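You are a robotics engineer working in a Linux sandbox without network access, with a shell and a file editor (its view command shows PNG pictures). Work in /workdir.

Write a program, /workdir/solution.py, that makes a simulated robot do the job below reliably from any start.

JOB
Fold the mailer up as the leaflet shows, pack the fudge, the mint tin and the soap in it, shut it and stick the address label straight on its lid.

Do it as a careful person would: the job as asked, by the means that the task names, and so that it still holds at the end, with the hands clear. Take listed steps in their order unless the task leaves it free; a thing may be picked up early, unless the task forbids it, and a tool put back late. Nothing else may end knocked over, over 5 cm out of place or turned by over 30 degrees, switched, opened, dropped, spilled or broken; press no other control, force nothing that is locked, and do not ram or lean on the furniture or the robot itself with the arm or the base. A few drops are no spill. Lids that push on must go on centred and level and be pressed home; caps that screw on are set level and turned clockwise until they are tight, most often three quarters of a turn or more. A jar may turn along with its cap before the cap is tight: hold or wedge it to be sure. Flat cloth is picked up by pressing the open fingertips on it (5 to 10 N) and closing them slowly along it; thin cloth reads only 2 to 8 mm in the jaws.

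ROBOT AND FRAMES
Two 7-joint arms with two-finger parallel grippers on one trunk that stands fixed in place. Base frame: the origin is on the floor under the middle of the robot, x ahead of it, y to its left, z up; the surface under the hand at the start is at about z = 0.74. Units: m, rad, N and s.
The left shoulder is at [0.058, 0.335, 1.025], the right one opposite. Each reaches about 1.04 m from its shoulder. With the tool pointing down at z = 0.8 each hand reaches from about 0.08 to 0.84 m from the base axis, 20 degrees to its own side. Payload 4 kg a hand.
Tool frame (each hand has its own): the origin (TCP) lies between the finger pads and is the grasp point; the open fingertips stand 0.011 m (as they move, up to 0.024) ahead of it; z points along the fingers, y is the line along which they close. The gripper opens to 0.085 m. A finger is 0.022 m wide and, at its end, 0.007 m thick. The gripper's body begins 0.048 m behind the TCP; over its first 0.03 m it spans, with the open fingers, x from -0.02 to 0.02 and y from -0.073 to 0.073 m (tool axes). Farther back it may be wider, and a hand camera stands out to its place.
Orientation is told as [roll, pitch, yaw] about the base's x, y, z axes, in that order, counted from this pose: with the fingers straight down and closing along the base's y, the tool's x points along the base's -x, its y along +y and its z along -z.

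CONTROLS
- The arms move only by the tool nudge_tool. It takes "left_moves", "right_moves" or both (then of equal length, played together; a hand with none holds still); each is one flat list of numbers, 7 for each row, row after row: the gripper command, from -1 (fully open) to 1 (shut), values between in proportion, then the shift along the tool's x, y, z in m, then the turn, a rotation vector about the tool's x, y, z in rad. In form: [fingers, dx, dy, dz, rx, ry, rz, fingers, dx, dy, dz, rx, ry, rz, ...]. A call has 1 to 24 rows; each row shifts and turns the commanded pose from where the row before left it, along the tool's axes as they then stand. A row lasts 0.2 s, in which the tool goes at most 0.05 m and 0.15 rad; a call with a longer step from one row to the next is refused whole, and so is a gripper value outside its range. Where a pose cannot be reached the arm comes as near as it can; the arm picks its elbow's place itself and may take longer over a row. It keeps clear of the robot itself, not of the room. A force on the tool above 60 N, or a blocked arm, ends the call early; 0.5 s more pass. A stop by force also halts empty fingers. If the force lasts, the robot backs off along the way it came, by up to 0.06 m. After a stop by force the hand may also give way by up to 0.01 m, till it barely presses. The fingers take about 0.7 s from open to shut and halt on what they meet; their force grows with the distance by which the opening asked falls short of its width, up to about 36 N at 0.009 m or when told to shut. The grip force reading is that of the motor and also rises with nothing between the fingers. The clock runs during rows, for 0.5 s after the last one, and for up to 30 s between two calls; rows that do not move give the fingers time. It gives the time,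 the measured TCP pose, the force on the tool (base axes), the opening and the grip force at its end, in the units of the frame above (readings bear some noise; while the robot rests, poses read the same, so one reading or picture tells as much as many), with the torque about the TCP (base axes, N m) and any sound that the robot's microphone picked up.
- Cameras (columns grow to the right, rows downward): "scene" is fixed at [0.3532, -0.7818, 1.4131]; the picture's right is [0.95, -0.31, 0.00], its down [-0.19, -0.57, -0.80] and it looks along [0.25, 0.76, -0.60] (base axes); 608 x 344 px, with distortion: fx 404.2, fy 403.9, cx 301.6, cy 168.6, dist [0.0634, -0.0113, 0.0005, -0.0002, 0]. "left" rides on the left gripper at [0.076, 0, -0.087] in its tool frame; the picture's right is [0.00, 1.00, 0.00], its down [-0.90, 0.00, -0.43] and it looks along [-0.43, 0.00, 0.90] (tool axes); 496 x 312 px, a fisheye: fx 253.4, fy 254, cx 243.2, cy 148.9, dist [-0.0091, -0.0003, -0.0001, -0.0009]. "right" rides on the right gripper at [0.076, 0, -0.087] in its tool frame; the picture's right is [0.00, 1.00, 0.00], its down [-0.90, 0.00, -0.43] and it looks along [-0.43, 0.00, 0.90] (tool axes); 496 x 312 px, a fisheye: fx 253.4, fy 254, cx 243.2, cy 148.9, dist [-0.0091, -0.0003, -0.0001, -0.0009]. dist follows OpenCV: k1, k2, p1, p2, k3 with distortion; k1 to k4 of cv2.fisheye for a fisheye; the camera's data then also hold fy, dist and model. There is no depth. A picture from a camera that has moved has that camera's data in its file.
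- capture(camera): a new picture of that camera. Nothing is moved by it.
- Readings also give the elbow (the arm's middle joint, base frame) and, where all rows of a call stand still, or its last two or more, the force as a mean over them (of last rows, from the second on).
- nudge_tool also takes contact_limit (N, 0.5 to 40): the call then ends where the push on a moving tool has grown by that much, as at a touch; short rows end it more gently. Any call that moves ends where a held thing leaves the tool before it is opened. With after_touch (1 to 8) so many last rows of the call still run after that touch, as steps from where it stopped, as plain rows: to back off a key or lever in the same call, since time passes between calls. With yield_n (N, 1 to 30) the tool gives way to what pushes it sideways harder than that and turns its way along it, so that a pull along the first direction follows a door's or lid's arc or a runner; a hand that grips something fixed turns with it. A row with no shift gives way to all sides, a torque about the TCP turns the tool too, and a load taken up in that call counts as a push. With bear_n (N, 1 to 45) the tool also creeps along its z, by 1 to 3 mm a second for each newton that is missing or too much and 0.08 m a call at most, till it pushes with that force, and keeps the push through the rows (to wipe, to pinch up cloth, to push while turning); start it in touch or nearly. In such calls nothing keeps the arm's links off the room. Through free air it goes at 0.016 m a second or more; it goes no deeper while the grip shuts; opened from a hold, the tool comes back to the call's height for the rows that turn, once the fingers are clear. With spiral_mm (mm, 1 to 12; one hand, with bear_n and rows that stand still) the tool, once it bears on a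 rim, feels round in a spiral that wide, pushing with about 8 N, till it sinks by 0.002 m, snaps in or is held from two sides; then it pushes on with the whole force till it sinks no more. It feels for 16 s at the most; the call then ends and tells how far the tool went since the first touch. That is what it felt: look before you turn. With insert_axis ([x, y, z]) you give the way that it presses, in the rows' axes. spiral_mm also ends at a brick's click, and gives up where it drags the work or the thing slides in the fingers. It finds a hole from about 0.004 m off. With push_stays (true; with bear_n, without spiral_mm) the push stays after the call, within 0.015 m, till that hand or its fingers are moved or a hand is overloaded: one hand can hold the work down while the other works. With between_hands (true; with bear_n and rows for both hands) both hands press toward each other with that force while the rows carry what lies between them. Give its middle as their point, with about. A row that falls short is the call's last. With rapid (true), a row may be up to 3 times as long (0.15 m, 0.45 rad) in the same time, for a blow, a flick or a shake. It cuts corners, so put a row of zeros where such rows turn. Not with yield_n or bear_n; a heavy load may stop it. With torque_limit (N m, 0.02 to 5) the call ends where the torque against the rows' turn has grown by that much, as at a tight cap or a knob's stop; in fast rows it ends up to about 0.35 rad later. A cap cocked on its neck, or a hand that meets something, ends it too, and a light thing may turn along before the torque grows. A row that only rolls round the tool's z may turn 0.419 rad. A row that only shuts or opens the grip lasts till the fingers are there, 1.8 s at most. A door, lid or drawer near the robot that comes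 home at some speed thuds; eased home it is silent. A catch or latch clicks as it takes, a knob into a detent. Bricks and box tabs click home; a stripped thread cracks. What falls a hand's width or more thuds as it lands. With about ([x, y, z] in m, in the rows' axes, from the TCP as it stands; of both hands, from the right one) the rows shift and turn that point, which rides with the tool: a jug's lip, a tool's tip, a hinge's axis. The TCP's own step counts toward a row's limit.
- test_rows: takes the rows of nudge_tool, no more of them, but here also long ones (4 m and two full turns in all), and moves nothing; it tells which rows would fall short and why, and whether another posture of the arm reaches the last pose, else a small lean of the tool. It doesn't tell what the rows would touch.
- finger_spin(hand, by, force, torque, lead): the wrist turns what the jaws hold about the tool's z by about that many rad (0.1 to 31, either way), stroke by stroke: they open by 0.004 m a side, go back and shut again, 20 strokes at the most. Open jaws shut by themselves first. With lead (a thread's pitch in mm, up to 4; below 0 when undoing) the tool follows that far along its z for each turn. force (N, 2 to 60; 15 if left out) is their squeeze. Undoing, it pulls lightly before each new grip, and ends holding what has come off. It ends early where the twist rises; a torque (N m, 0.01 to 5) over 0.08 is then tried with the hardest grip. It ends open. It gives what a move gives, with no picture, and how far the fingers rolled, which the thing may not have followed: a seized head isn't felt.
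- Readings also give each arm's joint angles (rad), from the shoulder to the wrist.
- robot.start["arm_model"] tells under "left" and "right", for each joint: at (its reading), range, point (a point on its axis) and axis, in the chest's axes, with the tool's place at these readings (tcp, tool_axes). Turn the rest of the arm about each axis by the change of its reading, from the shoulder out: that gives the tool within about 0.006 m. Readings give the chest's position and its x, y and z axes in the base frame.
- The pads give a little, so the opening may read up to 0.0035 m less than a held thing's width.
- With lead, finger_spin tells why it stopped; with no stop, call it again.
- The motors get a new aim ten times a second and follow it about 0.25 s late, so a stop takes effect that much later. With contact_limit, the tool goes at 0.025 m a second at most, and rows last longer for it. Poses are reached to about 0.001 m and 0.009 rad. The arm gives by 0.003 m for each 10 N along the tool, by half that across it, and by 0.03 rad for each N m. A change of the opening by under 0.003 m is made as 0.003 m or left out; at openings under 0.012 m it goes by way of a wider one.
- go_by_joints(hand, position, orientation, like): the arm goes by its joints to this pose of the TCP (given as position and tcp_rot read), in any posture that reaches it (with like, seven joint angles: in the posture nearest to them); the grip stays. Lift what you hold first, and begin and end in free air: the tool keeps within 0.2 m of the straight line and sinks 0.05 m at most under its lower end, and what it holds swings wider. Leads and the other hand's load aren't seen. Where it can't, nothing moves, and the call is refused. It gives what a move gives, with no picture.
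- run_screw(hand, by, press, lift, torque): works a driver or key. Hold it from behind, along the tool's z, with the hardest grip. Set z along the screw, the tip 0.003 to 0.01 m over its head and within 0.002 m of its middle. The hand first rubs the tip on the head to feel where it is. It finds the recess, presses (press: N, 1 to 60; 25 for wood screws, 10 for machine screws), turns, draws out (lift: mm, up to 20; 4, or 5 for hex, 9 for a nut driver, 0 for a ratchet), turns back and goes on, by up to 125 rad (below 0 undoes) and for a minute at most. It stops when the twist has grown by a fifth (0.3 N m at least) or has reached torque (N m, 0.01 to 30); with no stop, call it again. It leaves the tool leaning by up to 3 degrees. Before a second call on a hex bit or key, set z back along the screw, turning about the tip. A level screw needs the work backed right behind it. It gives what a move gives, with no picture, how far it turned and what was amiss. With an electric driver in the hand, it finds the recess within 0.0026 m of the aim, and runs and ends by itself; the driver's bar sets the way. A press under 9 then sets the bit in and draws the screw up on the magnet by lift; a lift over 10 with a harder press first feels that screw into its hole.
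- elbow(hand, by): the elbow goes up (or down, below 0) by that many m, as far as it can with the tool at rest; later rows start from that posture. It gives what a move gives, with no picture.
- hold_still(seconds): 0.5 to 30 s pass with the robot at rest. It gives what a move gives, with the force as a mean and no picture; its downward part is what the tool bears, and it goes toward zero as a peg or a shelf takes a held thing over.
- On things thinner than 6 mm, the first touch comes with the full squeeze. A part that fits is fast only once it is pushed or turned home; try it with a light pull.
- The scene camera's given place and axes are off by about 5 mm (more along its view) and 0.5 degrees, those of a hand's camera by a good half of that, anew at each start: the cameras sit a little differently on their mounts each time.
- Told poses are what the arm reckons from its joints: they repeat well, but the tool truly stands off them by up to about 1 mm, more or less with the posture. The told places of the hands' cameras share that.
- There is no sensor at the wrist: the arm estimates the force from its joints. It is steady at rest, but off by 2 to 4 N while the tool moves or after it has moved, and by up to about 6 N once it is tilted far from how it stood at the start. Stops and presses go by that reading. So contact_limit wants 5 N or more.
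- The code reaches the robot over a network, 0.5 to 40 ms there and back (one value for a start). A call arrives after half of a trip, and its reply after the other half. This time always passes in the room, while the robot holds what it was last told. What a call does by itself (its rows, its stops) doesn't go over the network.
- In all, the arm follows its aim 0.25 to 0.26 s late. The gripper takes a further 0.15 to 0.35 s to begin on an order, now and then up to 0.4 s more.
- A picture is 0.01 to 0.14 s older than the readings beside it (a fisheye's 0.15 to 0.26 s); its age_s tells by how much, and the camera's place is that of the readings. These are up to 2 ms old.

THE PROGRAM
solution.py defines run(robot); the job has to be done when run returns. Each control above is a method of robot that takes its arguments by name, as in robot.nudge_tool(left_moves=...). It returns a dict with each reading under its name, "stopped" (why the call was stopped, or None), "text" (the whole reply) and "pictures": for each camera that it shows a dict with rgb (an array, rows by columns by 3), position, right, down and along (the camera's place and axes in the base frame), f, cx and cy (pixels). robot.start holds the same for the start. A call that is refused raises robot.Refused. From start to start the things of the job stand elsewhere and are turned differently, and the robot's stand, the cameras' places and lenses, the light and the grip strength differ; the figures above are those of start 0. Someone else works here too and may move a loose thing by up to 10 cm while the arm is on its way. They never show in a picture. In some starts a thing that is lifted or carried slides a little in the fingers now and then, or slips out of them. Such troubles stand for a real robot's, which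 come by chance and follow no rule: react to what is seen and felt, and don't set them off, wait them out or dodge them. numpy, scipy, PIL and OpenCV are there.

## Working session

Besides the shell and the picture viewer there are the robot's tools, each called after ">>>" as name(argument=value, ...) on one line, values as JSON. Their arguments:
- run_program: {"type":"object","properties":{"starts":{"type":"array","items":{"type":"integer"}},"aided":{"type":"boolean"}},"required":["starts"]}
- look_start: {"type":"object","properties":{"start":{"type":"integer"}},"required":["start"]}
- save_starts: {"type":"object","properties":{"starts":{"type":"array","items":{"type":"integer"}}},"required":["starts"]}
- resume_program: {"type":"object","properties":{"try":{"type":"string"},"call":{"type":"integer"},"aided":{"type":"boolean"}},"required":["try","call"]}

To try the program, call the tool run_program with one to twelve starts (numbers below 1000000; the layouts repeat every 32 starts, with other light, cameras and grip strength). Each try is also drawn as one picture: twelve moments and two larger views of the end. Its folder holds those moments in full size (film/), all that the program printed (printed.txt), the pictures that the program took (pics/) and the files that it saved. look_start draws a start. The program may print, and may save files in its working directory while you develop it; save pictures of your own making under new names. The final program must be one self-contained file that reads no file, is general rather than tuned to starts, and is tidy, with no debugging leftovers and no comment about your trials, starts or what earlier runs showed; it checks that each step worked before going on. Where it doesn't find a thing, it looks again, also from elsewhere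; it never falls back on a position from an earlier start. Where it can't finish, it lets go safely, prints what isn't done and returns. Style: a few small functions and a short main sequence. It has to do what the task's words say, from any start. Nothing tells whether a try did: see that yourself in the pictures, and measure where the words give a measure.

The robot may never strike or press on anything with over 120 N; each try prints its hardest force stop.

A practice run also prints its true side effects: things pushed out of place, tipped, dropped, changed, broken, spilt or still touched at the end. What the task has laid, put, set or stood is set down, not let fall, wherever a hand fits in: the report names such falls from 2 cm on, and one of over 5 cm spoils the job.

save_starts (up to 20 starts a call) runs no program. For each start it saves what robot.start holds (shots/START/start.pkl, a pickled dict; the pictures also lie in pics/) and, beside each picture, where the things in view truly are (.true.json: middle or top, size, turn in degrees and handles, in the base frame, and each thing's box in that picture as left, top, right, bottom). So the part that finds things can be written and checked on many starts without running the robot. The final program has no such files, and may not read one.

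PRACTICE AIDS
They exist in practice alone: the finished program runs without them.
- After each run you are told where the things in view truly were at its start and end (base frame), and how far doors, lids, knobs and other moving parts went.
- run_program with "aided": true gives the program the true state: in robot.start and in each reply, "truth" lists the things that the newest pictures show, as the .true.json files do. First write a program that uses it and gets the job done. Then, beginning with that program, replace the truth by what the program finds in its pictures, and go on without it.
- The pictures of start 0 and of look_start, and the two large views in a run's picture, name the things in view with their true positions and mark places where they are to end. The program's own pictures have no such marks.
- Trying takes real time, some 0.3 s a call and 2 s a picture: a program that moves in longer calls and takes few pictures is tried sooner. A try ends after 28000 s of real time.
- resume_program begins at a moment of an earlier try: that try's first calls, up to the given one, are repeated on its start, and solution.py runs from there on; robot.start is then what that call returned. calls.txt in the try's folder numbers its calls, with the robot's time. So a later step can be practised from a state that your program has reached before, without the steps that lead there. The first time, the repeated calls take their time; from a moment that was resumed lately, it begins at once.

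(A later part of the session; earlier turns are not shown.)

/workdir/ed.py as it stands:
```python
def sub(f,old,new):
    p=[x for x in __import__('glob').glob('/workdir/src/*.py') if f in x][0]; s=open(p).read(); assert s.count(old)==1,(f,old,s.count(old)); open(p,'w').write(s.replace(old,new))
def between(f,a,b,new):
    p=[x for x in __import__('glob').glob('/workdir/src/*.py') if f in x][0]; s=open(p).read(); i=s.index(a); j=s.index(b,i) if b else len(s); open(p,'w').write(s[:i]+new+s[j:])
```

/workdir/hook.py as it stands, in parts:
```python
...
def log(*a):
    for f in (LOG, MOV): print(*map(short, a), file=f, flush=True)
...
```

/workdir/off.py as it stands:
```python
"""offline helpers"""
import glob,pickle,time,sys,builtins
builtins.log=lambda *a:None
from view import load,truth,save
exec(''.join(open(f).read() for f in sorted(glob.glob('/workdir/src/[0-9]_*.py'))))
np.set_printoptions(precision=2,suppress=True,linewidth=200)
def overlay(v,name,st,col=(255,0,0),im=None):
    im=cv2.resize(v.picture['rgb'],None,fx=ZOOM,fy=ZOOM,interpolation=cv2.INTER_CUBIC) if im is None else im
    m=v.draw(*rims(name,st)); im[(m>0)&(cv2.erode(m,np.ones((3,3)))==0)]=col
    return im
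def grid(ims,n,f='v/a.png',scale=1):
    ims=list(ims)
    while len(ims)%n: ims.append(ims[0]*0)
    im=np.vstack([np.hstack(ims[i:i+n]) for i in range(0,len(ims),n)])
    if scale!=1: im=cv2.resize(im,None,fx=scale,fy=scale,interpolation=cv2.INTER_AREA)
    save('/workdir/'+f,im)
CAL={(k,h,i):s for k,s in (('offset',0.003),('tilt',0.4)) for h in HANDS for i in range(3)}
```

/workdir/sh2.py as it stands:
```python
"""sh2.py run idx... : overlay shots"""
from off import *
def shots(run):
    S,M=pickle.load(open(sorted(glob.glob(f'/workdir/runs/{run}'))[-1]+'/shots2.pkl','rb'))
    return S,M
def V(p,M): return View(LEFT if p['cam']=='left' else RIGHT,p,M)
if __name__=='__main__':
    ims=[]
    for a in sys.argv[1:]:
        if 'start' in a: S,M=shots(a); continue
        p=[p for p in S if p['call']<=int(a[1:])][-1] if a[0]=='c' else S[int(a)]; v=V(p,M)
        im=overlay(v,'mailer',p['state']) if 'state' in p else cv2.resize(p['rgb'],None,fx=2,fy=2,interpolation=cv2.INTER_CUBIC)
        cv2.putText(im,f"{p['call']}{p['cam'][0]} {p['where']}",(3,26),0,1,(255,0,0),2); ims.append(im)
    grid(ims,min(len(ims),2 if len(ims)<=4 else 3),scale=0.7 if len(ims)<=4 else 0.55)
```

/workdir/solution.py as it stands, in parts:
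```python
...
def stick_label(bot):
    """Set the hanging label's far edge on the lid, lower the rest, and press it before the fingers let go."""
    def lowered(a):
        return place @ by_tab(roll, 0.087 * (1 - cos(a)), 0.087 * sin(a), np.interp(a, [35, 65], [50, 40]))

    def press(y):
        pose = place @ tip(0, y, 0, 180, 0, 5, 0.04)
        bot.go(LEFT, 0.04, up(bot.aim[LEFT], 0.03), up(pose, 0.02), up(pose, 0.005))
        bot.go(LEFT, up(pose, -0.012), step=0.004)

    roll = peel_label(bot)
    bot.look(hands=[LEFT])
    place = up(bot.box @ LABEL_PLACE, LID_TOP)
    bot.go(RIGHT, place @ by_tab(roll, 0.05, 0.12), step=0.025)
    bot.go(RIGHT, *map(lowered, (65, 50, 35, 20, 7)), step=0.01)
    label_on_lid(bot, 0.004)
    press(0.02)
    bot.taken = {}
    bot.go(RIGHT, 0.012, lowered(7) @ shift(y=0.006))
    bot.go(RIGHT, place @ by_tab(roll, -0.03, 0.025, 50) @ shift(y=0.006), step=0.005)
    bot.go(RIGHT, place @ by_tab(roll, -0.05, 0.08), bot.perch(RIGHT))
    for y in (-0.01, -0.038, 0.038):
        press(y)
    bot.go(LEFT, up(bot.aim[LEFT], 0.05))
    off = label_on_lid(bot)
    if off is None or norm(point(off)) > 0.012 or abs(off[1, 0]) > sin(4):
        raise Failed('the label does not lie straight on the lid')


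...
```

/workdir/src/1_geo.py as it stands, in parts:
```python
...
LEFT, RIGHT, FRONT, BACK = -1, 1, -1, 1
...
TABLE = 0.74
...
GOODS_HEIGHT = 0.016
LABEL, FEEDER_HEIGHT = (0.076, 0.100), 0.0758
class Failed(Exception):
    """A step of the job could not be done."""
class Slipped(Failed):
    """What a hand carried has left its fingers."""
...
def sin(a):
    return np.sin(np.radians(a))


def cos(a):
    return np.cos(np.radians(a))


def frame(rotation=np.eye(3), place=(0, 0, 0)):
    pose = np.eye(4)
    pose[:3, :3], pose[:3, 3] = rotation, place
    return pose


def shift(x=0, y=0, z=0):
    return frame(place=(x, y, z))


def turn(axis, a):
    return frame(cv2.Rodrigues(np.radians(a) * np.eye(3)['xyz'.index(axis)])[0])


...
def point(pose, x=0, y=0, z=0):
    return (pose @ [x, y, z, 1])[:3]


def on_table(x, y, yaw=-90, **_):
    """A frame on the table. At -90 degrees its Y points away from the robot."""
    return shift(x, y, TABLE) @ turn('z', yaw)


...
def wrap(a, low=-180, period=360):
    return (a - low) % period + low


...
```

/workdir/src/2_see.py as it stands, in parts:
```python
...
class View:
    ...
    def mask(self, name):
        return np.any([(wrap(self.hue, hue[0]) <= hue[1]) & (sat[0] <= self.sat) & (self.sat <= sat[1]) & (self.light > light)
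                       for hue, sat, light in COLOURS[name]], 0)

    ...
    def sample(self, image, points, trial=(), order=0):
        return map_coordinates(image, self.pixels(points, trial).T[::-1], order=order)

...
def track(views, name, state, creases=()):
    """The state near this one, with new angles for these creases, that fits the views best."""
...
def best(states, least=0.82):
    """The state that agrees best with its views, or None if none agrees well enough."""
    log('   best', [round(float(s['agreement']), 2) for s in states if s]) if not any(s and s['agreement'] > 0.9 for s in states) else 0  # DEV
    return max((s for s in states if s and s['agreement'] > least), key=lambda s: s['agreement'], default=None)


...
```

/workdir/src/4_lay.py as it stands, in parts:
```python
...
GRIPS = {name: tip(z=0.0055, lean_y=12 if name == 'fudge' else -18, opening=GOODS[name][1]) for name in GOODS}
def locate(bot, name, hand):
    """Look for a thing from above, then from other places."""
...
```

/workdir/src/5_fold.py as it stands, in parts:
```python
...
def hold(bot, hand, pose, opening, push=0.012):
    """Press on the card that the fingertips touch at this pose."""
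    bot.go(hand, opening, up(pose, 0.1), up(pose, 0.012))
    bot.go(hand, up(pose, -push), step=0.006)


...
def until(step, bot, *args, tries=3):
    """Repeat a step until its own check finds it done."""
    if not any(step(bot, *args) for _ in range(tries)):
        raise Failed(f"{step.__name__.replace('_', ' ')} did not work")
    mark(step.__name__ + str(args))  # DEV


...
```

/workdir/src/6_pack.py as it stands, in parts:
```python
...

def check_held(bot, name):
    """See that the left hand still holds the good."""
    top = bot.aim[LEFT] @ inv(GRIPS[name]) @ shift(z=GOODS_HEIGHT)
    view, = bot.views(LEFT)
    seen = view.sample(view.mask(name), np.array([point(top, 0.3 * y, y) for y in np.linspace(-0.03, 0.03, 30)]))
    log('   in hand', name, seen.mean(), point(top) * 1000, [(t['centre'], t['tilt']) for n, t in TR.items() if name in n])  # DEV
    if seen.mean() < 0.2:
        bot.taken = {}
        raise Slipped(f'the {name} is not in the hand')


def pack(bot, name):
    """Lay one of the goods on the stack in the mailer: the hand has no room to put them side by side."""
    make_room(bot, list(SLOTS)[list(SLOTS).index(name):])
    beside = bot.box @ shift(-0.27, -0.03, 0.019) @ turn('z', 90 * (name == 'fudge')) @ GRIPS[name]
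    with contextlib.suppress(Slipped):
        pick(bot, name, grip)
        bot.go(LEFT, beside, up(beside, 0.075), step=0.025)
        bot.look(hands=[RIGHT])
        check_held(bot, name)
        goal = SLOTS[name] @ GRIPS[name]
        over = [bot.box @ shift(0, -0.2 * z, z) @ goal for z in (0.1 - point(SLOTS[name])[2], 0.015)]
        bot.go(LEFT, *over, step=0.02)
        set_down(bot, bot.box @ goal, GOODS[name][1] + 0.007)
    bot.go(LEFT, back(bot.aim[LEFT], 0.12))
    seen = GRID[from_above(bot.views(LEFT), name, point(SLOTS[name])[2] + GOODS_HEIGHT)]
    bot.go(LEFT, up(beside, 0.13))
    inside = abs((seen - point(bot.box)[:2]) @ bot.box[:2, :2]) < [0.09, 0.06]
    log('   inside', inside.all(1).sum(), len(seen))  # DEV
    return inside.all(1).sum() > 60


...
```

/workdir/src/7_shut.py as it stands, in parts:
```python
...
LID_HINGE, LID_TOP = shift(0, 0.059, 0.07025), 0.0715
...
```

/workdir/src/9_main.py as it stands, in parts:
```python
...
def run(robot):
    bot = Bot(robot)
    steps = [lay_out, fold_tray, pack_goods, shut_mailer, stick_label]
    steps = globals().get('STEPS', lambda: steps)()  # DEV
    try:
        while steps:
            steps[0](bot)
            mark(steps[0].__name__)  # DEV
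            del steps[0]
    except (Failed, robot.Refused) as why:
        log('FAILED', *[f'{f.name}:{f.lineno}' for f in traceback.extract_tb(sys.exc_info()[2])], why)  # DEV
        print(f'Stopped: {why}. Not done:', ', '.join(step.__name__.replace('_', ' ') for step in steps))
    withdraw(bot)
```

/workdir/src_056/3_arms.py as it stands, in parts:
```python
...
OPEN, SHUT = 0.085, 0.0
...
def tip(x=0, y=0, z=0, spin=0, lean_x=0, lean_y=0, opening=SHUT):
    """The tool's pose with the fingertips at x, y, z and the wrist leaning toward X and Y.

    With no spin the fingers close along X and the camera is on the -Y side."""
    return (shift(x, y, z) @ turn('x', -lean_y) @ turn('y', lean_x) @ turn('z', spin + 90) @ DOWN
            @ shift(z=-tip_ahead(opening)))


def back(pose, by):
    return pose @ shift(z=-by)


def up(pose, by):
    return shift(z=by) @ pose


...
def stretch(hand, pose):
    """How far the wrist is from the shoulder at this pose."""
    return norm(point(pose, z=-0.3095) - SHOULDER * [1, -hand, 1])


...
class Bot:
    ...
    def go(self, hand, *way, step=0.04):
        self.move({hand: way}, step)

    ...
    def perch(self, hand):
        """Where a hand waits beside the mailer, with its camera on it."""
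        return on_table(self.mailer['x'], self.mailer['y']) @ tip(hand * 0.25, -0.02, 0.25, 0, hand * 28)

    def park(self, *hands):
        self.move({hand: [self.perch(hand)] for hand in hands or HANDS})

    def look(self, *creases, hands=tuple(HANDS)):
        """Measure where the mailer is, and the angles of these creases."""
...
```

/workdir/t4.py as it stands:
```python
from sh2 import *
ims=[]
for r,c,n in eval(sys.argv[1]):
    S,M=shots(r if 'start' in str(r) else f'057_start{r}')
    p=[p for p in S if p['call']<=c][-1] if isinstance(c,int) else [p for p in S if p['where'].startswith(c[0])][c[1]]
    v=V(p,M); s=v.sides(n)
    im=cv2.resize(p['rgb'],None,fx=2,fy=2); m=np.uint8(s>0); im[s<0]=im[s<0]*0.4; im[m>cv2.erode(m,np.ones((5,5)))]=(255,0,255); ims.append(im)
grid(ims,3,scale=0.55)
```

View /workdir/v/a.png

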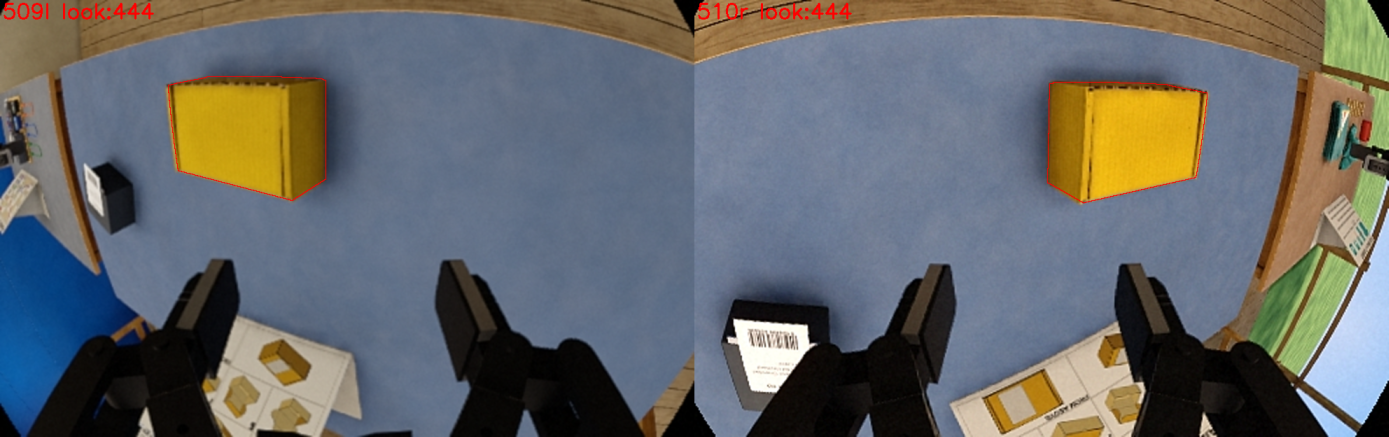

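```bash
cd /workdir && cat > src/8_label.py <<'E'


# ---------------------------------------------------------------- labelling

LABEL_PLACE = shift(0.02, 0.002, LID_TOP)


def by_tab(roll, y=0, z=0, lean=40):
    """The right hand's pose on the label's front edge, in the label's frame."""
    return tip(0, y - 0.037, z, -90, roll, -lean)


def reach_label(bot):
    """Bring the open right hand just above the label's free edge. Returns the label's frame and the hand's roll."""
    for _ in range(4):
        state, views = locate(bot, 'label', RIGHT), []
        for spin in (0, -90):
            bot.go(RIGHT, OPEN, on_table(state['x'], state['y']) @ turn('z', spin) @ tip(0, 0.06, FEEDER_HEIGHT + 0.1))
            views += bot.views(RIGHT)
        state = best([track(views, 'label', dict(state, yaw=wrap(state['yaw'], -180, 180)))], 0.7)
        log('   label', state, TR.get('address label'))  # DEV
        if state:
            label = up(on_table(**state), FEEDER_HEIGHT)
            roll = max((0, 10, -10, 20, -20, 30), key=lambda roll: min(stretch(RIGHT, label @ by_tab(roll)), 0.285))
            above = label @ by_tab(roll, 0, 0.08)
            bot.go(RIGHT, 0.03, above, label @ by_tab(roll, -0.01, 0.03))
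            if near(label_offset(bot, RIGHT, label), 0.008, 8):
                return label, roll
            bot.go(RIGHT, above)
    raise Failed('the label is not seen')


def label_offset(bot, hand, place):
    """The frame of the label that this hand sees lying about this place, in that place's frame. None if there is none."""
    x, y, z = point(place)
    state = dict(x=x, y=y, z=z - TABLE - FEEDER_HEIGHT, yaw=np.degrees(np.arctan2(place[1, 0], place[0, 0])))
    state = track(bot.views(hand), 'label', state)
    log('   label off', state, point(place) * 1000, (inv(place) @ on_table(**state))[1, 0] * 57.3, [TR['address label'][k] for k in ('centre', 'yaw', 'tilt')] if TR else '')  # DEV
    return inv(place) @ up(on_table(**state), z - TABLE) if state['agreement'] > 0.45 else None


def near(offset, distance, angle):
    return offset is not None and norm(point(offset)) < distance and abs(offset[1, 0]) < sin(angle)


def peel_label(bot, label, roll):
    """Pinch the label's free edge and peel it off the feeder."""
    pose = label @ by_tab(roll)
    bot.go(RIGHT, back(pose, 0.015), back(pose, 0.015), pose, step=0.01)
    bot.go(RIGHT, 0.016)
    bot.go(RIGHT, SHUT, pose @ shift(y=0.008), pose @ shift(y=0.008), SHUT)
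    bot.taken = {RIGHT: pose}
    bot.go(RIGHT, *[label @ by_tab(roll, *p) for p in ((0.005, 0.015), (0.007, 0.03), (0.02, 0.06), (0.03, 0.11))], step=0.005)
    check_held(bot, RIGHT, 'label', label @ shift(0, 0, 0.11) @ turn('x', -68) @ shift(y=0.045))


def lay_label(bot, roll):
    """Set the hanging label's far edge on the lid and lower the rest, anew until it lies straight."""
    place = aim = bot.box @ LABEL_PLACE
    aim = aim @ globals().get('ASKEW', np.eye(4))  # DEV
    for _ in range(4):
        way = [aim @ by_tab(roll, 0.087 * (1 - cos(a)), 0.087 * sin(a), np.interp(a, [35, 65], [50, 40]))
               for a in (65, 50, 35, 20, 7)]
        bot.go(RIGHT, up(way[0], 0.04), step=0.025)
        bot.go(RIGHT, *way, step=0.01)
        bot.go(LEFT, OPEN, place @ LABEL_VIEW)
        offset = label_offset(bot, LEFT, up(place, 0.004))
        if near(offset, 0.007, 3.5):
            return aim
        bot.park(LEFT)
        bot.go(RIGHT, *way[::-1], up(way[0], 0.04), step=0.01)
        aim = aim if offset is None else place @ inv(place @ offset) @ aim
    raise Failed('the label does not lie straight')


def press_label(bot, y):
    pose = bot.box @ LABEL_PLACE @ tip(0, y, 0, 180, 0, 5, 0.04)
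    bot.go(LEFT, 0.04, up(bot.aim[LEFT], 0.03), up(pose, 0.02), up(pose, 0.005))
    bot.go(LEFT, up(pose, -0.012), step=0.004)


def stick_label(bot):
    """The label is pressed on before the fingers let go of it, since its glue holds on to them."""
    try:
        label, roll = reach_label(bot)
        peel_label(bot, label, roll)
        bot.look(hands=[LEFT])
        aim = lay_label(bot, roll)
    except Slipped:
        bot.go(RIGHT, up(bot.aim[RIGHT], 0.05))
        return False
    press_label(bot, 0.02)
    bot.taken = {}
    bot.go(RIGHT, 0.012, bot.aim[RIGHT] @ shift(y=0.006))
    bot.go(RIGHT, aim @ by_tab(roll, -0.03, 0.025, 50) @ shift(y=0.006), step=0.005)
    bot.go(RIGHT, aim @ by_tab(roll, -0.05, 0.08), bot.perch(RIGHT))
    for y in (-0.01, -0.038, 0.038):
        press_label(bot, y)
    bot.go(LEFT, up(bot.aim[LEFT], 0.05), OPEN, bot.box @ LABEL_PLACE @ LABEL_VIEW)
    if not near(label_offset(bot, LEFT, bot.box @ LABEL_PLACE), 0.012, 5):
        raise Failed('the label is not stuck on straight')
    return True


def label_mailer(bot):
    until(stick_label, bot)
E
python3 - <<'E'
from ed import *
sub('label',"LID_TOP)\n","LID_TOP)\nLABEL_VIEW = tip(-0.07, 0.02, 0.1, 250, -10)\n")
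between('pack','def check_held','def pack(','''def check_held(bot, hand, name, face):
    """See that the thing's colour shows where the hand should be holding this face of it."""
    view, = bot.views(hand)
    seen = view.sample(view.mask(name), np.array([point(face, 0.3 * y, y) for y in np.linspace(-0.03, 0.03, 30)]))
    log('   in hand', name, seen.mean(), point(face) * 1000, [(t['centre'], t['tilt']) for n, t in TR.items() if name in n])  # DEV
    if seen.mean() < 0.2 and name != 'label':
        bot.taken = {}
        raise Slipped(f'the {name} is not in the hand')


''')
sub('pack','check_held(bot, name)\n','check_held(bot, LEFT, name, bot.aim[LEFT] @ inv(GRIPS[name]) @ shift(z=GOODS_HEIGHT))\n')
sub('main','stick_label]','label_mailer]')
E
cat > x1.py <<'E'
ASKEW = shift(-0.01, 0) @ turn('z', 8)
def tug(bot):
    clamp_top = bot.box @ tip(-0.07, 0, LID_TOP, 0, -25, 0, 0)
    hold(bot, LEFT, clamp_top, SHUT, 0.015)
    p = bot.box @ LABEL_PLACE @ tip(0.02, 0.02, 0.001, 0, 15)
    bot.go(RIGHT, SHUT, up(p, 0.05), up(p, 0.005))
    bot.go(RIGHT, up(p, -0.002), step=0.003)
    bot.go(RIGHT, shift(y=0.02) @ up(p, -0.002), step=0.005)
    bot.go(RIGHT, up(bot.aim[RIGHT], 0.05), bot.perch(RIGHT))
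    bot.go(LEFT, up(bot.aim[LEFT], 0.1), OPEN, bot.box @ LABEL_PLACE @ LABEL_VIEW)
    label_offset(bot, LEFT, bot.box @ LABEL_PLACE)
def STEPS(): return [label_mailer, tug]
E
./mk2 resume=059_start64:510 x1.py
```

```text
1238 lines
```

>>> resume_program(try="059_start64", call=510, aided=true)

```text
start 64: the program ran to its end; ended at 1043 s after 65 calls; force stops 0; side effects: post label is still touched; picture: runs/060_start64/film.png
truly, at the start (base frame, m): mailer middle [0.63, -0.033, 0.741], turned 138.0 degrees; fudge middle [0.671, 0.251, 0.748], turned -102.0 degrees; mailer inside top [0.627, -0.036, 0.743], turned 138.0 degrees; mint tin middle [0.567, 0.365, 0.748], turned -136.0 degrees; soap middle [0.501, 0.246, 0.748], turned 88.0 degrees; address label middle [0.684, -0.423, 0.816], turned -108.0 degrees; mailer lid middle [0.504, -0.17, 0.741], turned to -0.0 degrees (shut 90.0, open 0.0); mailer tuck flap middle [0.445, -0.235, 0.741], turned to -0.0 degrees (shut 90.0, open 0.0); mailer left lid wing middle [0.587, -0.246, 0.741], turned to 0.0 degrees (shut 90.0, open 0.0); mailer back wall middle [0.566, -0.102, 0.741], turned to -0.0 degrees (shut 90.0, open 0.0); mailer right lid wing middle [0.421, -0.094, 0.741], turned to 0.0 degrees (shut 90.0, open 0.0); mailer left back ear middle [0.657, -0.183, 0.741], turned to 0.0 degrees (shut 90.0, open 0.0); mailer right back ear middle [0.478, -0.019, 0.741], turned to 0.0 degrees (shut 90.0, open 0.0); mailer left outer wall middle [0.728, -0.123, 0.741], turned to -0.0 degrees (shut 90.0, open 0.0); mailer right inner wall middle [0.476, 0.108, 0.741], turned to 0.0 degrees (shut 90.0, open 0.0); mailer left wall top middle [0.756, -0.148, 0.741], turned to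 0.0 degrees (shut 90.0, open 0.0)
truly, at the end (base frame, m): address label middle [0.407, -0.288, 1.168], turned 0.0 degrees
truly, parts that move: mailer lid turns from 90 (shut) to 0 (open) degrees: -0 at the start, -1.3 to 91.2 on the way, 90.4 at the end; mailer tuck flap turns from 90 (shut) to 0 (open) degrees: -0 at the start, -0 to 130.6 on the way, 89.3 at the end; mailer left lid wing turns from 90 (shut) to 0 (open) degrees: 0 at the start, 0 to 89.5 on the way, 89.4 at the end; mailer back wall turns from 90 (shut) to 0 (open) degrees: -0 at the start, -0 to 91.1 on the way, 91 at the end; mailer right lid wing turns from 90 (shut) to 0 (open) degrees: 0 at the start, 0 to 95.7 on the way, 91.3 at the end; mailer left back ear turns from 90 (shut) to 0 (open) degrees: 0 at the start, 0 to 0 on the way, 0 at the end; mailer right back ear turns from 90 (shut) to 0 (open) degrees: 0 at the start, 0 to 0 on the way, 0 at the end; mailer left outer wall turns from 90 (shut) to 0 (open) degrees: -0 at the start, -0 to 89.6 on the way, 89.6 at the end
Stopped: the label does not lie straight. Not done: label mailer, tug
```

```bash
cd /workdir && ./mv 060_start64 511 620 | grep -v '^[0-9]* look\|press_label'; python3 t4.py "('060_start64',('label_offset',0),'label'),('060_start64',('check_held',0),'label'),('060_start64',('label_offset',1),'label'),('060_start64',('label_offset',2),'label'),('060_start64',('label_offset',-2),'label'),('060_start64',('label_offset',-1),'label')"
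```

```text
511 locate:465 r:e-1,1,0 F-1,0,0 w60 g0 | (0.535, 0.022, -91.0, 0) Lt=91 Lo=90 Lw=90 Li=88 Lid=91 F=89 T=88 B=91 Rt=90 Rw=91 Ri=90
514 reach_label:1037 r:e-1,-1,0 F0,2,0 w85 g0
517 reach_label:1037 r:e0,-1,0 F-2,1,0 w85 g0
   label {x:0.684 y:-0.4224 yaw:-108.6 agreement:0.9799} {name:address label centre:[0.684, -0.423, 0.816] size:[0.076, 0.1, 0.0] yaw:-108 tilt:0 foot_top_z:[0.815, 0.816
520 reach_label:1045 r:e1,-1,1 F-2,1,0 w30 g0 Ro=90
   label off {x:0.6831 y:-0.421 z:-2.776e-17 yaw:-108.3 agreement:0.8913} [ 684.  -422.4  815.8] 0.2816 [[0.684, -0.423, 0.816], -108.0, 0]
523 peel_label:1068 r:e0,-1,1 F-3,0,0 w30 g0
524 peel_label:1069 r:e-1,0,1 F-6,1,1 w16 g1
525 peel_label:1070 r:e0,-1,8 F-8,0,9 w0 g33
526 peel_label:1072 r:e0,-1,1 F-2,0,-2 w0 g32
   in hand label 0 [ 700.  -427.8  884.1] [([0.696, -0.427, 0.897], 68), ([0.716, -0.433, 0.777], 0)]
  look 531 (536,22,-91.1) q1.00 err 0.9,0.4,-0.1
532 lay_label:1083 r:e1,0,0 F0,-2,0 w0 g33
533 lay_label:1084 r:e1,0,0 F-1,0,1 w0 g32
534 lay_label:1085 l:e0,0,-1 F-2,0,-1 w85 g0
535 lay_label:1085 l:e0,0,-1 F1,0,0 w85 g0
   label off {x:0.5144 y:0.01386 z:-0.0003 yaw:-84.84 agreement:0.6304} [537.5   2.4 815.5] 6.284 [[0.535, 0.013, 0.811], -83.0, 1]
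538 park:438 l:e0,0,0 F3,0,1 w85 g0
539 park:438 l:e0,0,0 F0,-1,0 w85 g0
540 lay_label:1090 r:e1,0,1 F-2,1,-2 w0 g33
541 lay_label:1083 r:e1,0,0 F-3,1,-1 w0 g33
542 lay_label:1084 r:e1,0,0 F-3,1,1 w0 g33
543 lay_label:1085 l:e-1,0,0 F0,0,0 w85 g0
544 lay_label:1085 l:e0,0,0 F2,-1,-1 w85 g0
   label off {x:0.5593 y:0.001412 z:-0.0003 yaw:-89.77 agreement:0.8804} [537.5   2.4 815.5] 1.365 [[0.558, -0.001, 0.811], -90.0, 1]
547 park:438 l:e0,0,1 F1,1,1 w85 g0
548 park:438 l:e0,0,0 F1,0,0 w85 g0
549 lay_label:1090 r:e1,0,0 F-2,2,0 w0 g33
550 lay_label:1083 r:e1,-1,1 F-2,3,0 w0 g32
551 lay_label:1084 r:e1,0,1 F-2,0,0 w0 g33
552 lay_label:1085 l:e0,0,0 F1,1,-2 w85 g0
553 lay_label:1085 l:e0,0,0 F-1,0,1 w85 g0
   label off {x:0.5226 y:0.002797 z:-0.0003 yaw:-91.46 agreement:0.6848} [537.5   2.4 815.5] -0.3199 [[0.536, 0.0, 0.811], -91.0, 0]
556 park:438 l:e0,0,1 F2,-1,-1 w85 g0
557 park:438 l:e-1,0,0 F0,0,1 w85 g0
558 lay_label:1090 r:e1,0,1 F-2,-1,0 w0 g32
559 lay_label:1083 r:e1,0,1 F-2,0,0 w0 g32
560 lay_label:1084 r:e1,0,0 F-2,0,2 w0 g33
561 lay_label:1085 l:e0,0,0 F0,1,1 w85 g0
562 lay_label:1085 l:e0,0,0 F-1,-1,-1 w85 g0
   label off {x:0.553 y:0.002396 z:-0.0003 yaw:-90.73 agreement:0.8804} [537.5   2.4 815.5] 0.4032 [[0.551, 0.0, 0.811], -91.0, 1]
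565 park:438 l:e0,0,0 F1,-1,-2 w85 g0
566 park:438 l:e-1,-1,0 F0,0,0 w85 g0
567 lay_label:1090 r:e1,0,1 F-1,-2,-1 w0 g32
FAILED run:1150 label_mailer:1125 until:850  stick_label:1107 lay_label:1092 the label does not lie straight
568 withdraw:1141 l:e0,-1,1 F1,0,-1 w85 g0
569 withdraw:1136 r:e0,0,-1 F-2,0,-1 w0 g33
570 withdraw:1136 r:e-1,2,10 F-8,0,18 w0 g33
571 withdraw:1137 r:e-1,2,10 F-1,0,0 w25 g0
572 let_go:647 r:e-1,2,11 F-1,0,0 w40 g0
573 let_go:648 r:e0,1,0 F0,0,-1 w40 g0
574 withdraw:1140 r:e0,0,0 F-1,0,1 w40 g0
575 withdraw:1141 r:e0,0,1 F0,0,0 w40 g0
== end call 575
```

View /workdir/v/a.png

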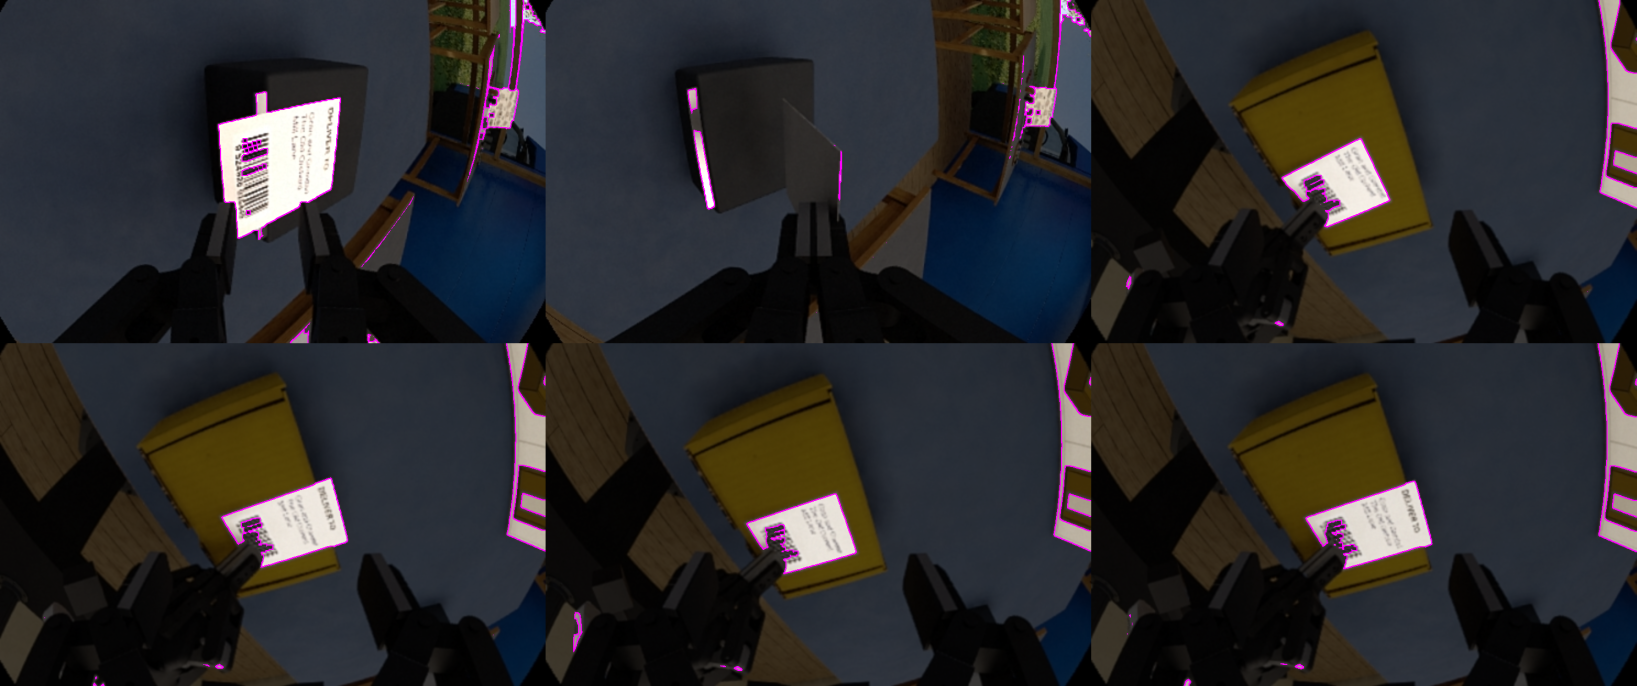

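```bash
cd /workdir && python3 - <<'E'
from sh2 import *
ims=[]
for r in ('060_start64','057_start75','056_start6'):
    S,M=shots(r)
    for p in S:
        if p['where'].startswith(('label_o','check_h')):
            print(r,p['call'],[(t['name'],t['centre'],t.get('tilt'),t.get('foot_top_z'),t.get('size')) for t in p['truth'] if t['name'] in('address label','mailer lid')])
            if p['cam']=='left': ims.append(cv2.resize(p['rgb'][100:240,150:330],None,fx=3,fy=3,interpolation=cv2.INTER_CUBIC))
print([t for t in p['truth'] if 'now' not in t])
grid([ims[i] for i in (0,1,2,4,5,6)],3)
E
```

```text
060_start64 522 [('address label', [0.684, -0.423, 0.816], 0, [0.815, 0.816], [0.076, 0.1, 0.0]), ('mailer lid', [0.535, 0.022, 0.808], None, None, None)]
060_start64 528 [('address label', [0.696, -0.427, 0.897], 68, [0.851, 0.944], [0.076, 0.1, 0.0]), ('mailer lid', [0.535, 0.022, 0.808], None, None, None)]
060_start64 537 [('address label', [0.535, 0.013, 0.811], 1, [0.81, 0.812], [0.076, 0.1, 0.0]), ('mailer lid', [0.535, 0.022, 0.808], None, None, None)]
060_start64 546 [('address label', [0.558, -0.001, 0.811], 1, [0.811, 0.812], [0.076, 0.1, 0.0]), ('mailer lid', [0.535, 0.022, 0.809], None, None, None)]
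060_start64 555 [('address label', [0.536, 0.0, 0.811], 0, [0.811, 0.811], [0.076, 0.1, 0.0]), ('mailer lid', [0.535, 0.022, 0.809], None, None, None)]
060_start64 564 [('address label', [0.551, 0.0, 0.811], 1, [0.81, 0.812], [0.076, 0.1, 0.0]), ('mailer lid', [0.535, 0.022, 0.809], None, None, None)]
057_start75 532 [('address label', [0.536, 0.001, 0.81], 2, [0.808, 0.812], [0.076, 0.1, 0.0]), ('mailer lid', [0.536, 0.022, 0.808], None, None, None)]
057_start75 550 [('address label', [0.537, 0.0, 0.81], 2, [0.809, 0.812], [0.076, 0.1, 0.0]), ('mailer lid', [0.538, 0.021, 0.809], None, None, None)]
056_start6 552 [('address label', [0.531, 0.002, 0.81], 2, [0.808, 0.812], [0.076, 0.1, 0.0]), ('mailer lid', [0.534, 0.021, 0.808], None, None, None)]
056_start6 569 [('address label', [0.533, 0.002, 0.81], 2, [0.808, 0.812], [0.076, 0.1, 0.0]), ('mailer lid', [0.536, 0.02, 0.809], None, None, None)]
[{'name': 'mailer', 'centre': [0.535, 0.02, 0.741], 'size': [0.196, 0.118, 0.003], 'yaw': -91.0, 'tilt': 0, 'foot_top_z': [0.74, 0.743]}, {'name': 'fudge', 'centre': [0.54, 0.022, 0.783], 'size': [0.11, 0.054, 0.016], 'yaw': -91.0, 'tilt': 0, 'foot_top_z': [0.775, 0.791]}, {'name': 'mailer inside', 'top': [0.539, 0.02, 0.743], 'size': [0.152, 0.091], 'yaw': -91.0}, {'name': 'mint tin', 'centre': [0.542, 0.021, 0.751], 'size': [0.08, 0.048, 0.016], 'yaw': -2.0, 'tilt': 0, 'foot_top_z': [0.743, 0.759]}, {'name': 'soap', 'centre': [0.543, 0.022, 0.767], 'size': [0.074, 0.046, 0.016], 'yaw': -2.0, 'tilt': 0, 'foot_top_z': [0.759, 0.775]}, {'name': 'address label', 'centre': [0.533, 0.002, 0.81], 'size': [0.076, 0.1, 0.0], 'yaw': -91.0, 'tilt': 2, 'foot_top_z': [0.808, 0.812]}]
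```

View /workdir/v/a.png

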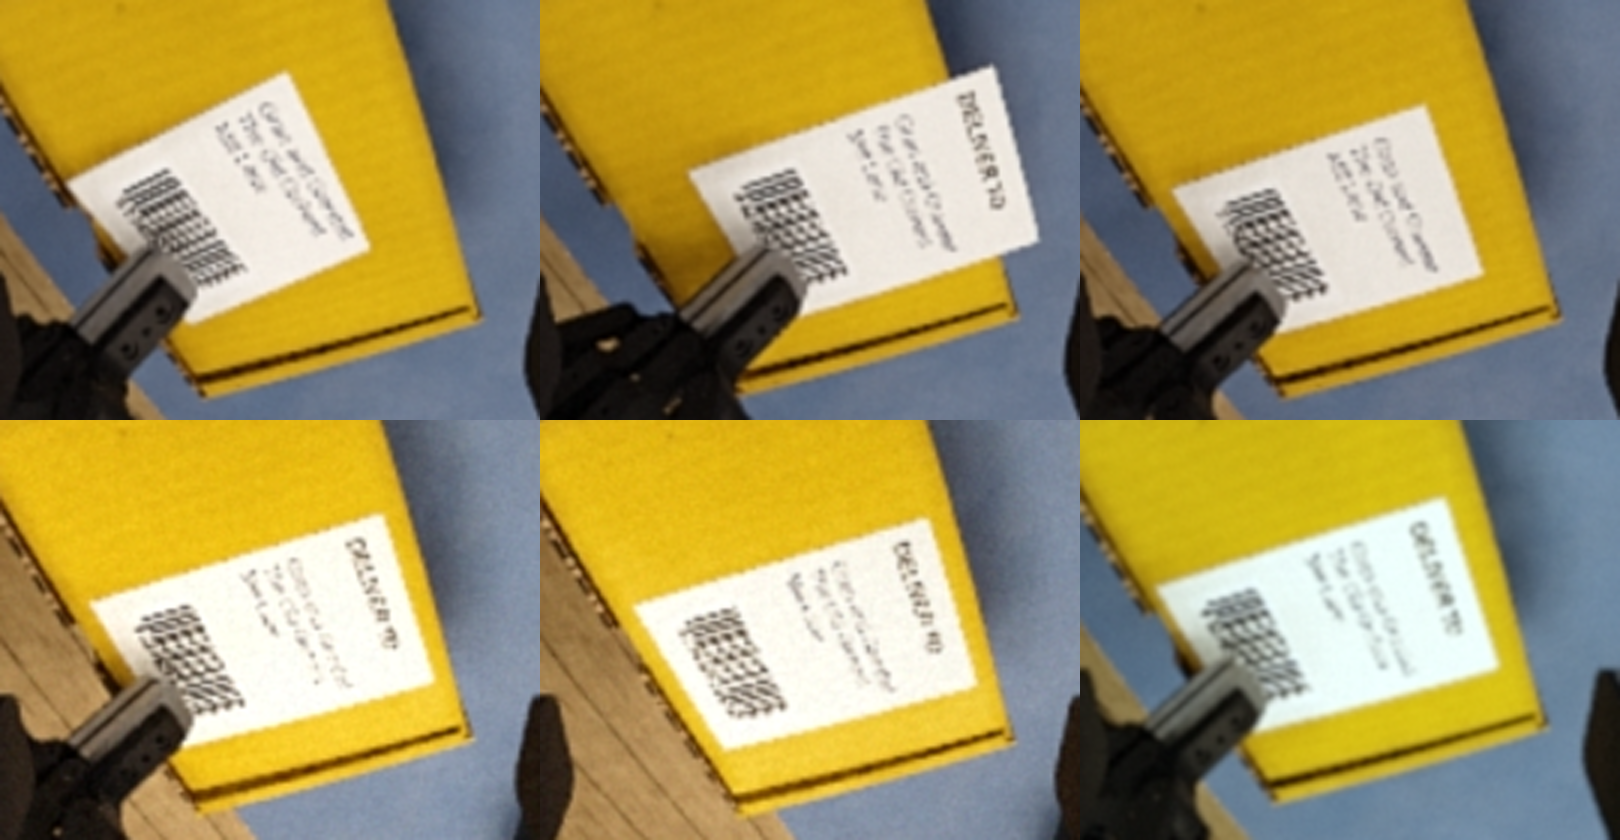

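```bash
cd /workdir && python3 - <<'E'
from ed import *
between('pack','def check_held','def pack(','''def check_held(bot, name):
    """See that the left hand still holds the good."""
    top = bot.aim[LEFT] @ inv(GRIPS[name]) @ shift(z=GOODS_HEIGHT)
    view, = bot.views(LEFT)
    seen = view.sample(view.mask(name), np.array([point(top, 0.3 * y, y) for y in np.linspace(-0.03, 0.03, 30)]))
    log('   in hand', name, seen.mean(), point(top) * 1000, [(t['centre'], t['tilt']) for n, t in TR.items() if name in n])  # DEV
    if seen.mean() < 0.2:
        bot.taken = {}
        raise Slipped(f'the {name} is not in the hand')


''')
sub('pack','check_held(bot, LEFT, name, bot.aim[LEFT] @ inv(GRIPS[name]) @ shift(z=GOODS_HEIGHT))\n','check_held(bot, name)\n')
between('label',"    check_held(bot, RIGHT","def press_label",'''    if near(label_offset(bot, RIGHT, label), 0.03, 20):
        raise Slipped('the label is still on the feeder')


def lay_label(bot, roll):
    """Lower the hanging label with its far end trailing, so that it can't curl under, anew until it lies straight."""
    place = aim = bot.box @ LABEL_PLACE
    aim = aim @ globals().get('ASKEW', np.eye(4))  # DEV
    for last in (False, False, True):
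        way = [aim @ by_tab(roll, *p) for p in LOWERING]
        bot.go(RIGHT, way[0], step=0.025)
        bot.go(RIGHT, *way, step=0.008)
        bot.go(LEFT, OPEN, place @ LABEL_VIEW)
        offset = label_offset(bot, LEFT, place)
        if offset is None and last:
            raise Slipped('the label is not in the hand')
        if near(offset, 0.007, 3.5) or last:
            return aim
        bot.park(LEFT)
        bot.go(RIGHT, *way[::-1], step=0.01)
        aim = aim if offset is None else place @ inv(place @ offset) @ aim


''')
sub('label',"250, -10)\n","250, -10)\nLOWERING = ((0.074, 0.12, 40), (0.074, 0.082, 40), (0.05, 0.067, 45), (0.028, 0.05, 50), (0.011, 0.03, 50),\n            (0.0006, 0.0106, 50))\n")
sub('label',"    except Slipped:\n","    except Slipped:\n        bot.taken = {}\n")
E
./mk2 resume=059_start64:510 x1.py
```

```text
1243 lines
```

>>> resume_program(try="059_start64", call=510, aided=true)

```text
start 64: the program ran to its end; ended at 1067 s after 78 calls; force stops 0; side effects: none; picture: runs/061_start64/film.png
truly, at the start (base frame, m): mailer middle [0.63, -0.033, 0.741], turned 138.0 degrees; fudge middle [0.671, 0.251, 0.748], turned -102.0 degrees; mailer inside top [0.627, -0.036, 0.743], turned 138.0 degrees; mint tin middle [0.567, 0.365, 0.748], turned -136.0 degrees; soap middle [0.501, 0.246, 0.748], turned 88.0 degrees; address label middle [0.684, -0.423, 0.816], turned -108.0 degrees; mailer lid middle [0.504, -0.17, 0.741], turned to -0.0 degrees (shut 90.0, open 0.0); mailer tuck flap middle [0.445, -0.235, 0.741], turned to -0.0 degrees (shut 90.0, open 0.0); mailer left lid wing middle [0.587, -0.246, 0.741], turned to 0.0 degrees (shut 90.0, open 0.0); mailer back wall middle [0.566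, -0.102, 0.741], turned to -0.0 degrees (shut 90.0, open 0.0); mailer right lid wing middle [0.421, -0.094, 0.741], turned to 0.0 degrees (shut 90.0, open 0.0); mailer left back ear middle [0.657, -0.183, 0.741], turned to 0.0 degrees (shut 90.0, open 0.0); mailer right back ear middle [0.478, -0.019, 0.741], turned to 0.0 degrees (shut 90.0, open 0.0); mailer left outer wall middle [0.728, -0.123, 0.741], turned to -0.0 degrees (shut 90.0, open 0.0); mailer right inner wall middle [0.476, 0.108, 0.741], turned to 0.0 degrees (shut 90.0, open 0.0); mailer left wall top middle [0.756, -0.148, 0.741], turned to 0.0 degrees (shut 90.0, open 0.0)
truly, at the end (base frame, m): address label middle [0.538, 0.002, 0.81], turned -91.0 degrees
truly, parts that move: mailer lid turns from 90 (shut) to 0 (open) degrees: -0 at the start, -0 to 91.5 on the way, 91.5 at the end; mailer tuck flap turns from 90 (shut) to 0 (open) degrees: -0 at the start, -0 to -0 on the way, -0 at the end; mailer left lid wing turns from 90 (shut) to 0 (open) degrees: 0 at the start, 0 to 89.5 on the way, 89.4 at the end; mailer back wall turns from 90 (shut) to 0 (open) degrees: -0 at the start, -0 to 91.1 on the way, 90.8 at the end; mailer right lid wing turns from 90 (shut) to 0 (open) degrees: 0 at the start, 0 to 91.3 on the way, 91.3 at the end; mailer left back ear turns from 90 (shut) to 0 (open) degrees: 0 at the start, 0 to 0 on the way, 0 at the end; mailer right back ear turns from 90 (shut) to 0 (open) degrees: 0 at the start, 0 to 0 on the way, 0 at the end; mailer left outer wall turns from 90 (shut) to 0 (open) degrees: -0 at the start, -0 to 89.6 on the way, 89.6 at the end
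```

```bash
cd /workdir && ./mv 061_start64 525 620 | grep -v '^[0-9]* look\|park\|lay_label'; python3 - <<'E'
from sh2 import *
ims=[]
for r in ('061_start64',):
    S,M=shots(r)
    for p in S:
        if p['where'].startswith(('label_o','check_h')):
            if p['cam']=='left': ims.append(cv2.resize(p['rgb'][100:240,150:330],None,fx=2,fy=2,interpolation=cv2.INTER_CUBIC))
grid(ims,4)
E
```

```text
525 peel_label:1073 r:e1,-1,7 F-6,0,7 w0 g33
526 peel_label:1075 r:e0,-1,1 F-2,0,-2 w0 g32
   label off {x:0.7028 y:-0.4604 z:-2.776e-17 yaw:-95.83 agreement:0.1196} [ 684.  -422.4  815.8] 12.65 [[0.695, -0.427, 0.898], -108.0, 68]
  look 531 (536,22,-91.1) q1.00
   label off {x:0.522 y:0.0111 z:-0.0043 yaw:-83.01 agreement:0.5326} [537.6   2.4 811.5] 8.06 [[0.534, 0.013, 0.811], -83.0, 1]
   label off {x:0.5518 y:0.00185 z:-0.0043 yaw:-90.9 agreement:0.8804} [537.6   2.4 811.5] 0.1946 [[0.55, 0.002, 0.811], -91.0, 0]
   label off {x:0.5255 y:0.003656 z:-0.0043 yaw:-92.17 agreement:0.7174} [537.6   2.4 811.5] -1.075 [[0.536, 0.003, 0.811], -91.0, 0]
556 press_label:1101 l:e0,-1,0 F2,-1,-2 w41 g0
557 press_label:1102 l:e1,-2,13 F-3,3,22 w38 g5
558 stick_label:1118 r:e0,1,0 F-2,1,0 w12 g0
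559 stick_label:1119 r:e0,1,0 F-2,0,0 w12 g0
560 stick_label:1120 r:e0,1,0 F-2,0,-1 w12 g0
561 press_label:1101 l:e0,0,6 F1,0,-1 w40 g0
   >> 561 press_label:1101 stopped in row 4 (left hand): the held thing left the tool; the commanded pose is now the measured one
562 press_label:1101 l:e0,0,0 F2,-1,0 w40 g0
563 press_label:1102 l:e1,-1,12 F-4,2,19 w38 g5
564 press_label:1101 l:e0,0,8 F1,0,0 w36 g0
   >> 564 press_label:1101 stopped in row 4 (left hand): the held thing left the tool; the commanded pose is now the measured one
565 press_label:1101 l:e0,0,0 F0,-1,0 w40 g0
566 press_label:1102 l:e1,-1,11 F-3,2,16 w37 g5
567 press_label:1101 l:e-28,0,14 F-1,-1,-1 w40 g0
   >> 567 press_label:1101 stopped in row 4 (left hand): the held thing left the tool; the commanded pose is now the measured one
568 press_label:1101 l:e0,0,0 F-1,-1,0 w40 g0
569 press_label:1102 l:e2,-1,14 F-4,2,20 w38 g5 B=90
570 stick_label:1123 l:e0,0,0 F1,0,1 w85 g0
   label off {x:0.5396 y:0.002755 z:-0.0043 yaw:-92.55 agreement:1} [537.6   2.4 811.5] -1.45 [[0.538, 0.002, 0.811], -91.0, 2]
== stick_label() call 572
== label_mailer call 572
573 hold:640 l:e0,0,1 F0,0,-1 w0 g32
574 hold:640 l:e-1,0,1 F0,0,-1 w0 g33
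575 hold:641 l:e-1,1,14 F-7,5,25 w0 g32
576 tug:1167 r:e0,0,0 F-2,2,0 w0 g33
577 tug:1168 r:e0,0,0 F-2,2,1 w0 g33
578 tug:1169 r:e1,0,0 F-1,-2,3 w0 g33
579 tug:1170 r:e0,1,0 F-2,-1,1 w0 g33
580 tug:1171 l:e0,1,1 F1,-2,1 w85 g0
581 tug:1171 l:e1,0,1 F0,-1,-1 w85 g0
   label off {x:0.5396 y:0.00348 z:-0.0043 yaw:-93.19 agreement:0.989} [537.6   2.4 811.5] -2.094 [[0.538, 0.002, 0.81], -91.0, 2]
== tug call 583
584 let_go:648 l:e0,-1,0 F0,0,0 w85 g0
585 withdraw:1145 l:e0,-1,1 F0,-1,0 w85 g0
586 withdraw:1146 l:e1,-1,0 F3,0,-1 w85 g0
587 withdraw:1146 l:e1,-1,1 F2,-1,1 w85 g0
588 withdraw:1146 r:e1,1,0 F-1,1,0 w0 g34
== end call 588
```

View /workdir/v/a.png

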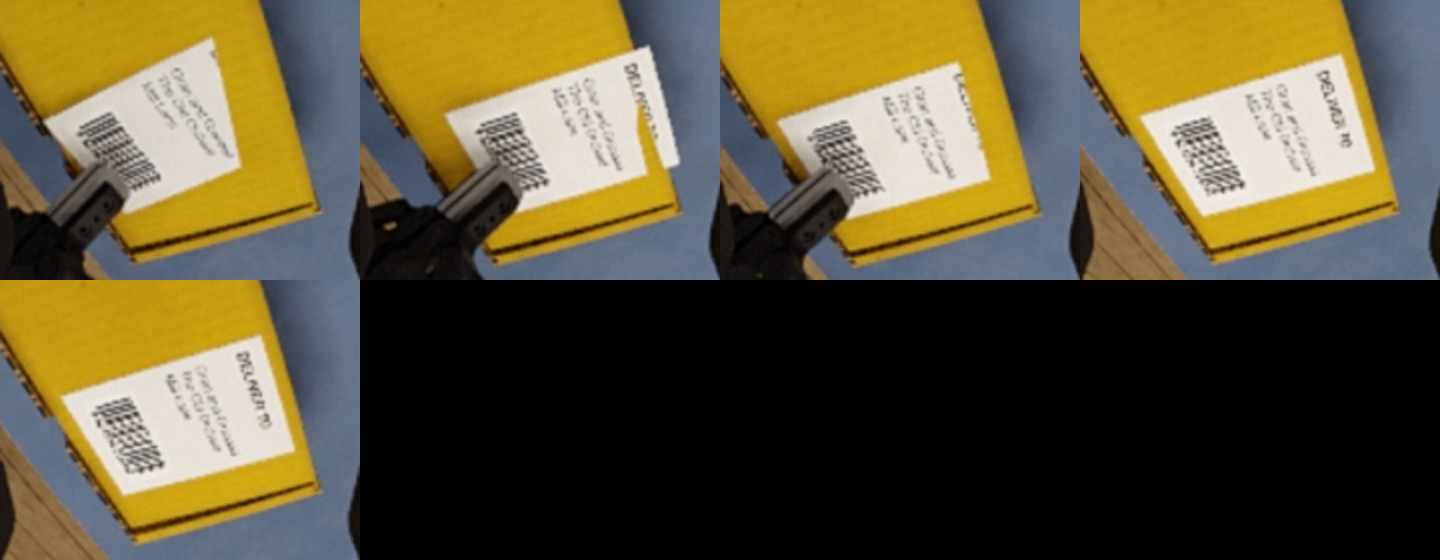

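```bash
cd /workdir && python3 - <<'E'
from ed import *
between('label',"LOWERING = ","\n\ndef by_tab","")
between('label',"def lay_label","def press_label",'''def lay_label(bot, roll):
    """Set the hanging label's far edge on the lid and lower the rest, anew until it lies straight."""
    place = aim = bot.box @ LABEL_PLACE
    for last in (False, False, True):
        way = [aim @ by_tab(roll, 0.087 * (1 - cos(a)), 0.087 * sin(a), np.interp(a, [35, 65], [50, 40]))
               for a in (65, 50, 35, 20, 7)]
        bot.go(RIGHT, up(way[0], 0.04), step=0.025)
        bot.go(RIGHT, *way, step=0.01)
        bot.go(LEFT, OPEN, place @ LABEL_VIEW)
        offset = label_offset(bot, LEFT, place)
        if offset is not None:
            offset[1, 3] = max(offset[1, 3], 0)  # it can slide out of the fingers, but not into them
            if last or near(offset, 0.007, 3.5):
                return aim
            aim = place @ inv(place @ offset) @ aim
        bot.park(LEFT)
        bot.go(RIGHT, *way[::-1], up(way[0], 0.04), step=0.01)
    raise Slipped('the label is not in the hand')


''')
sub('label',"state['agreement'] > 0.45","state['agreement'] > 0.35")
E
./mk2; cp -r src src_062
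```

```text
1230 lines
```

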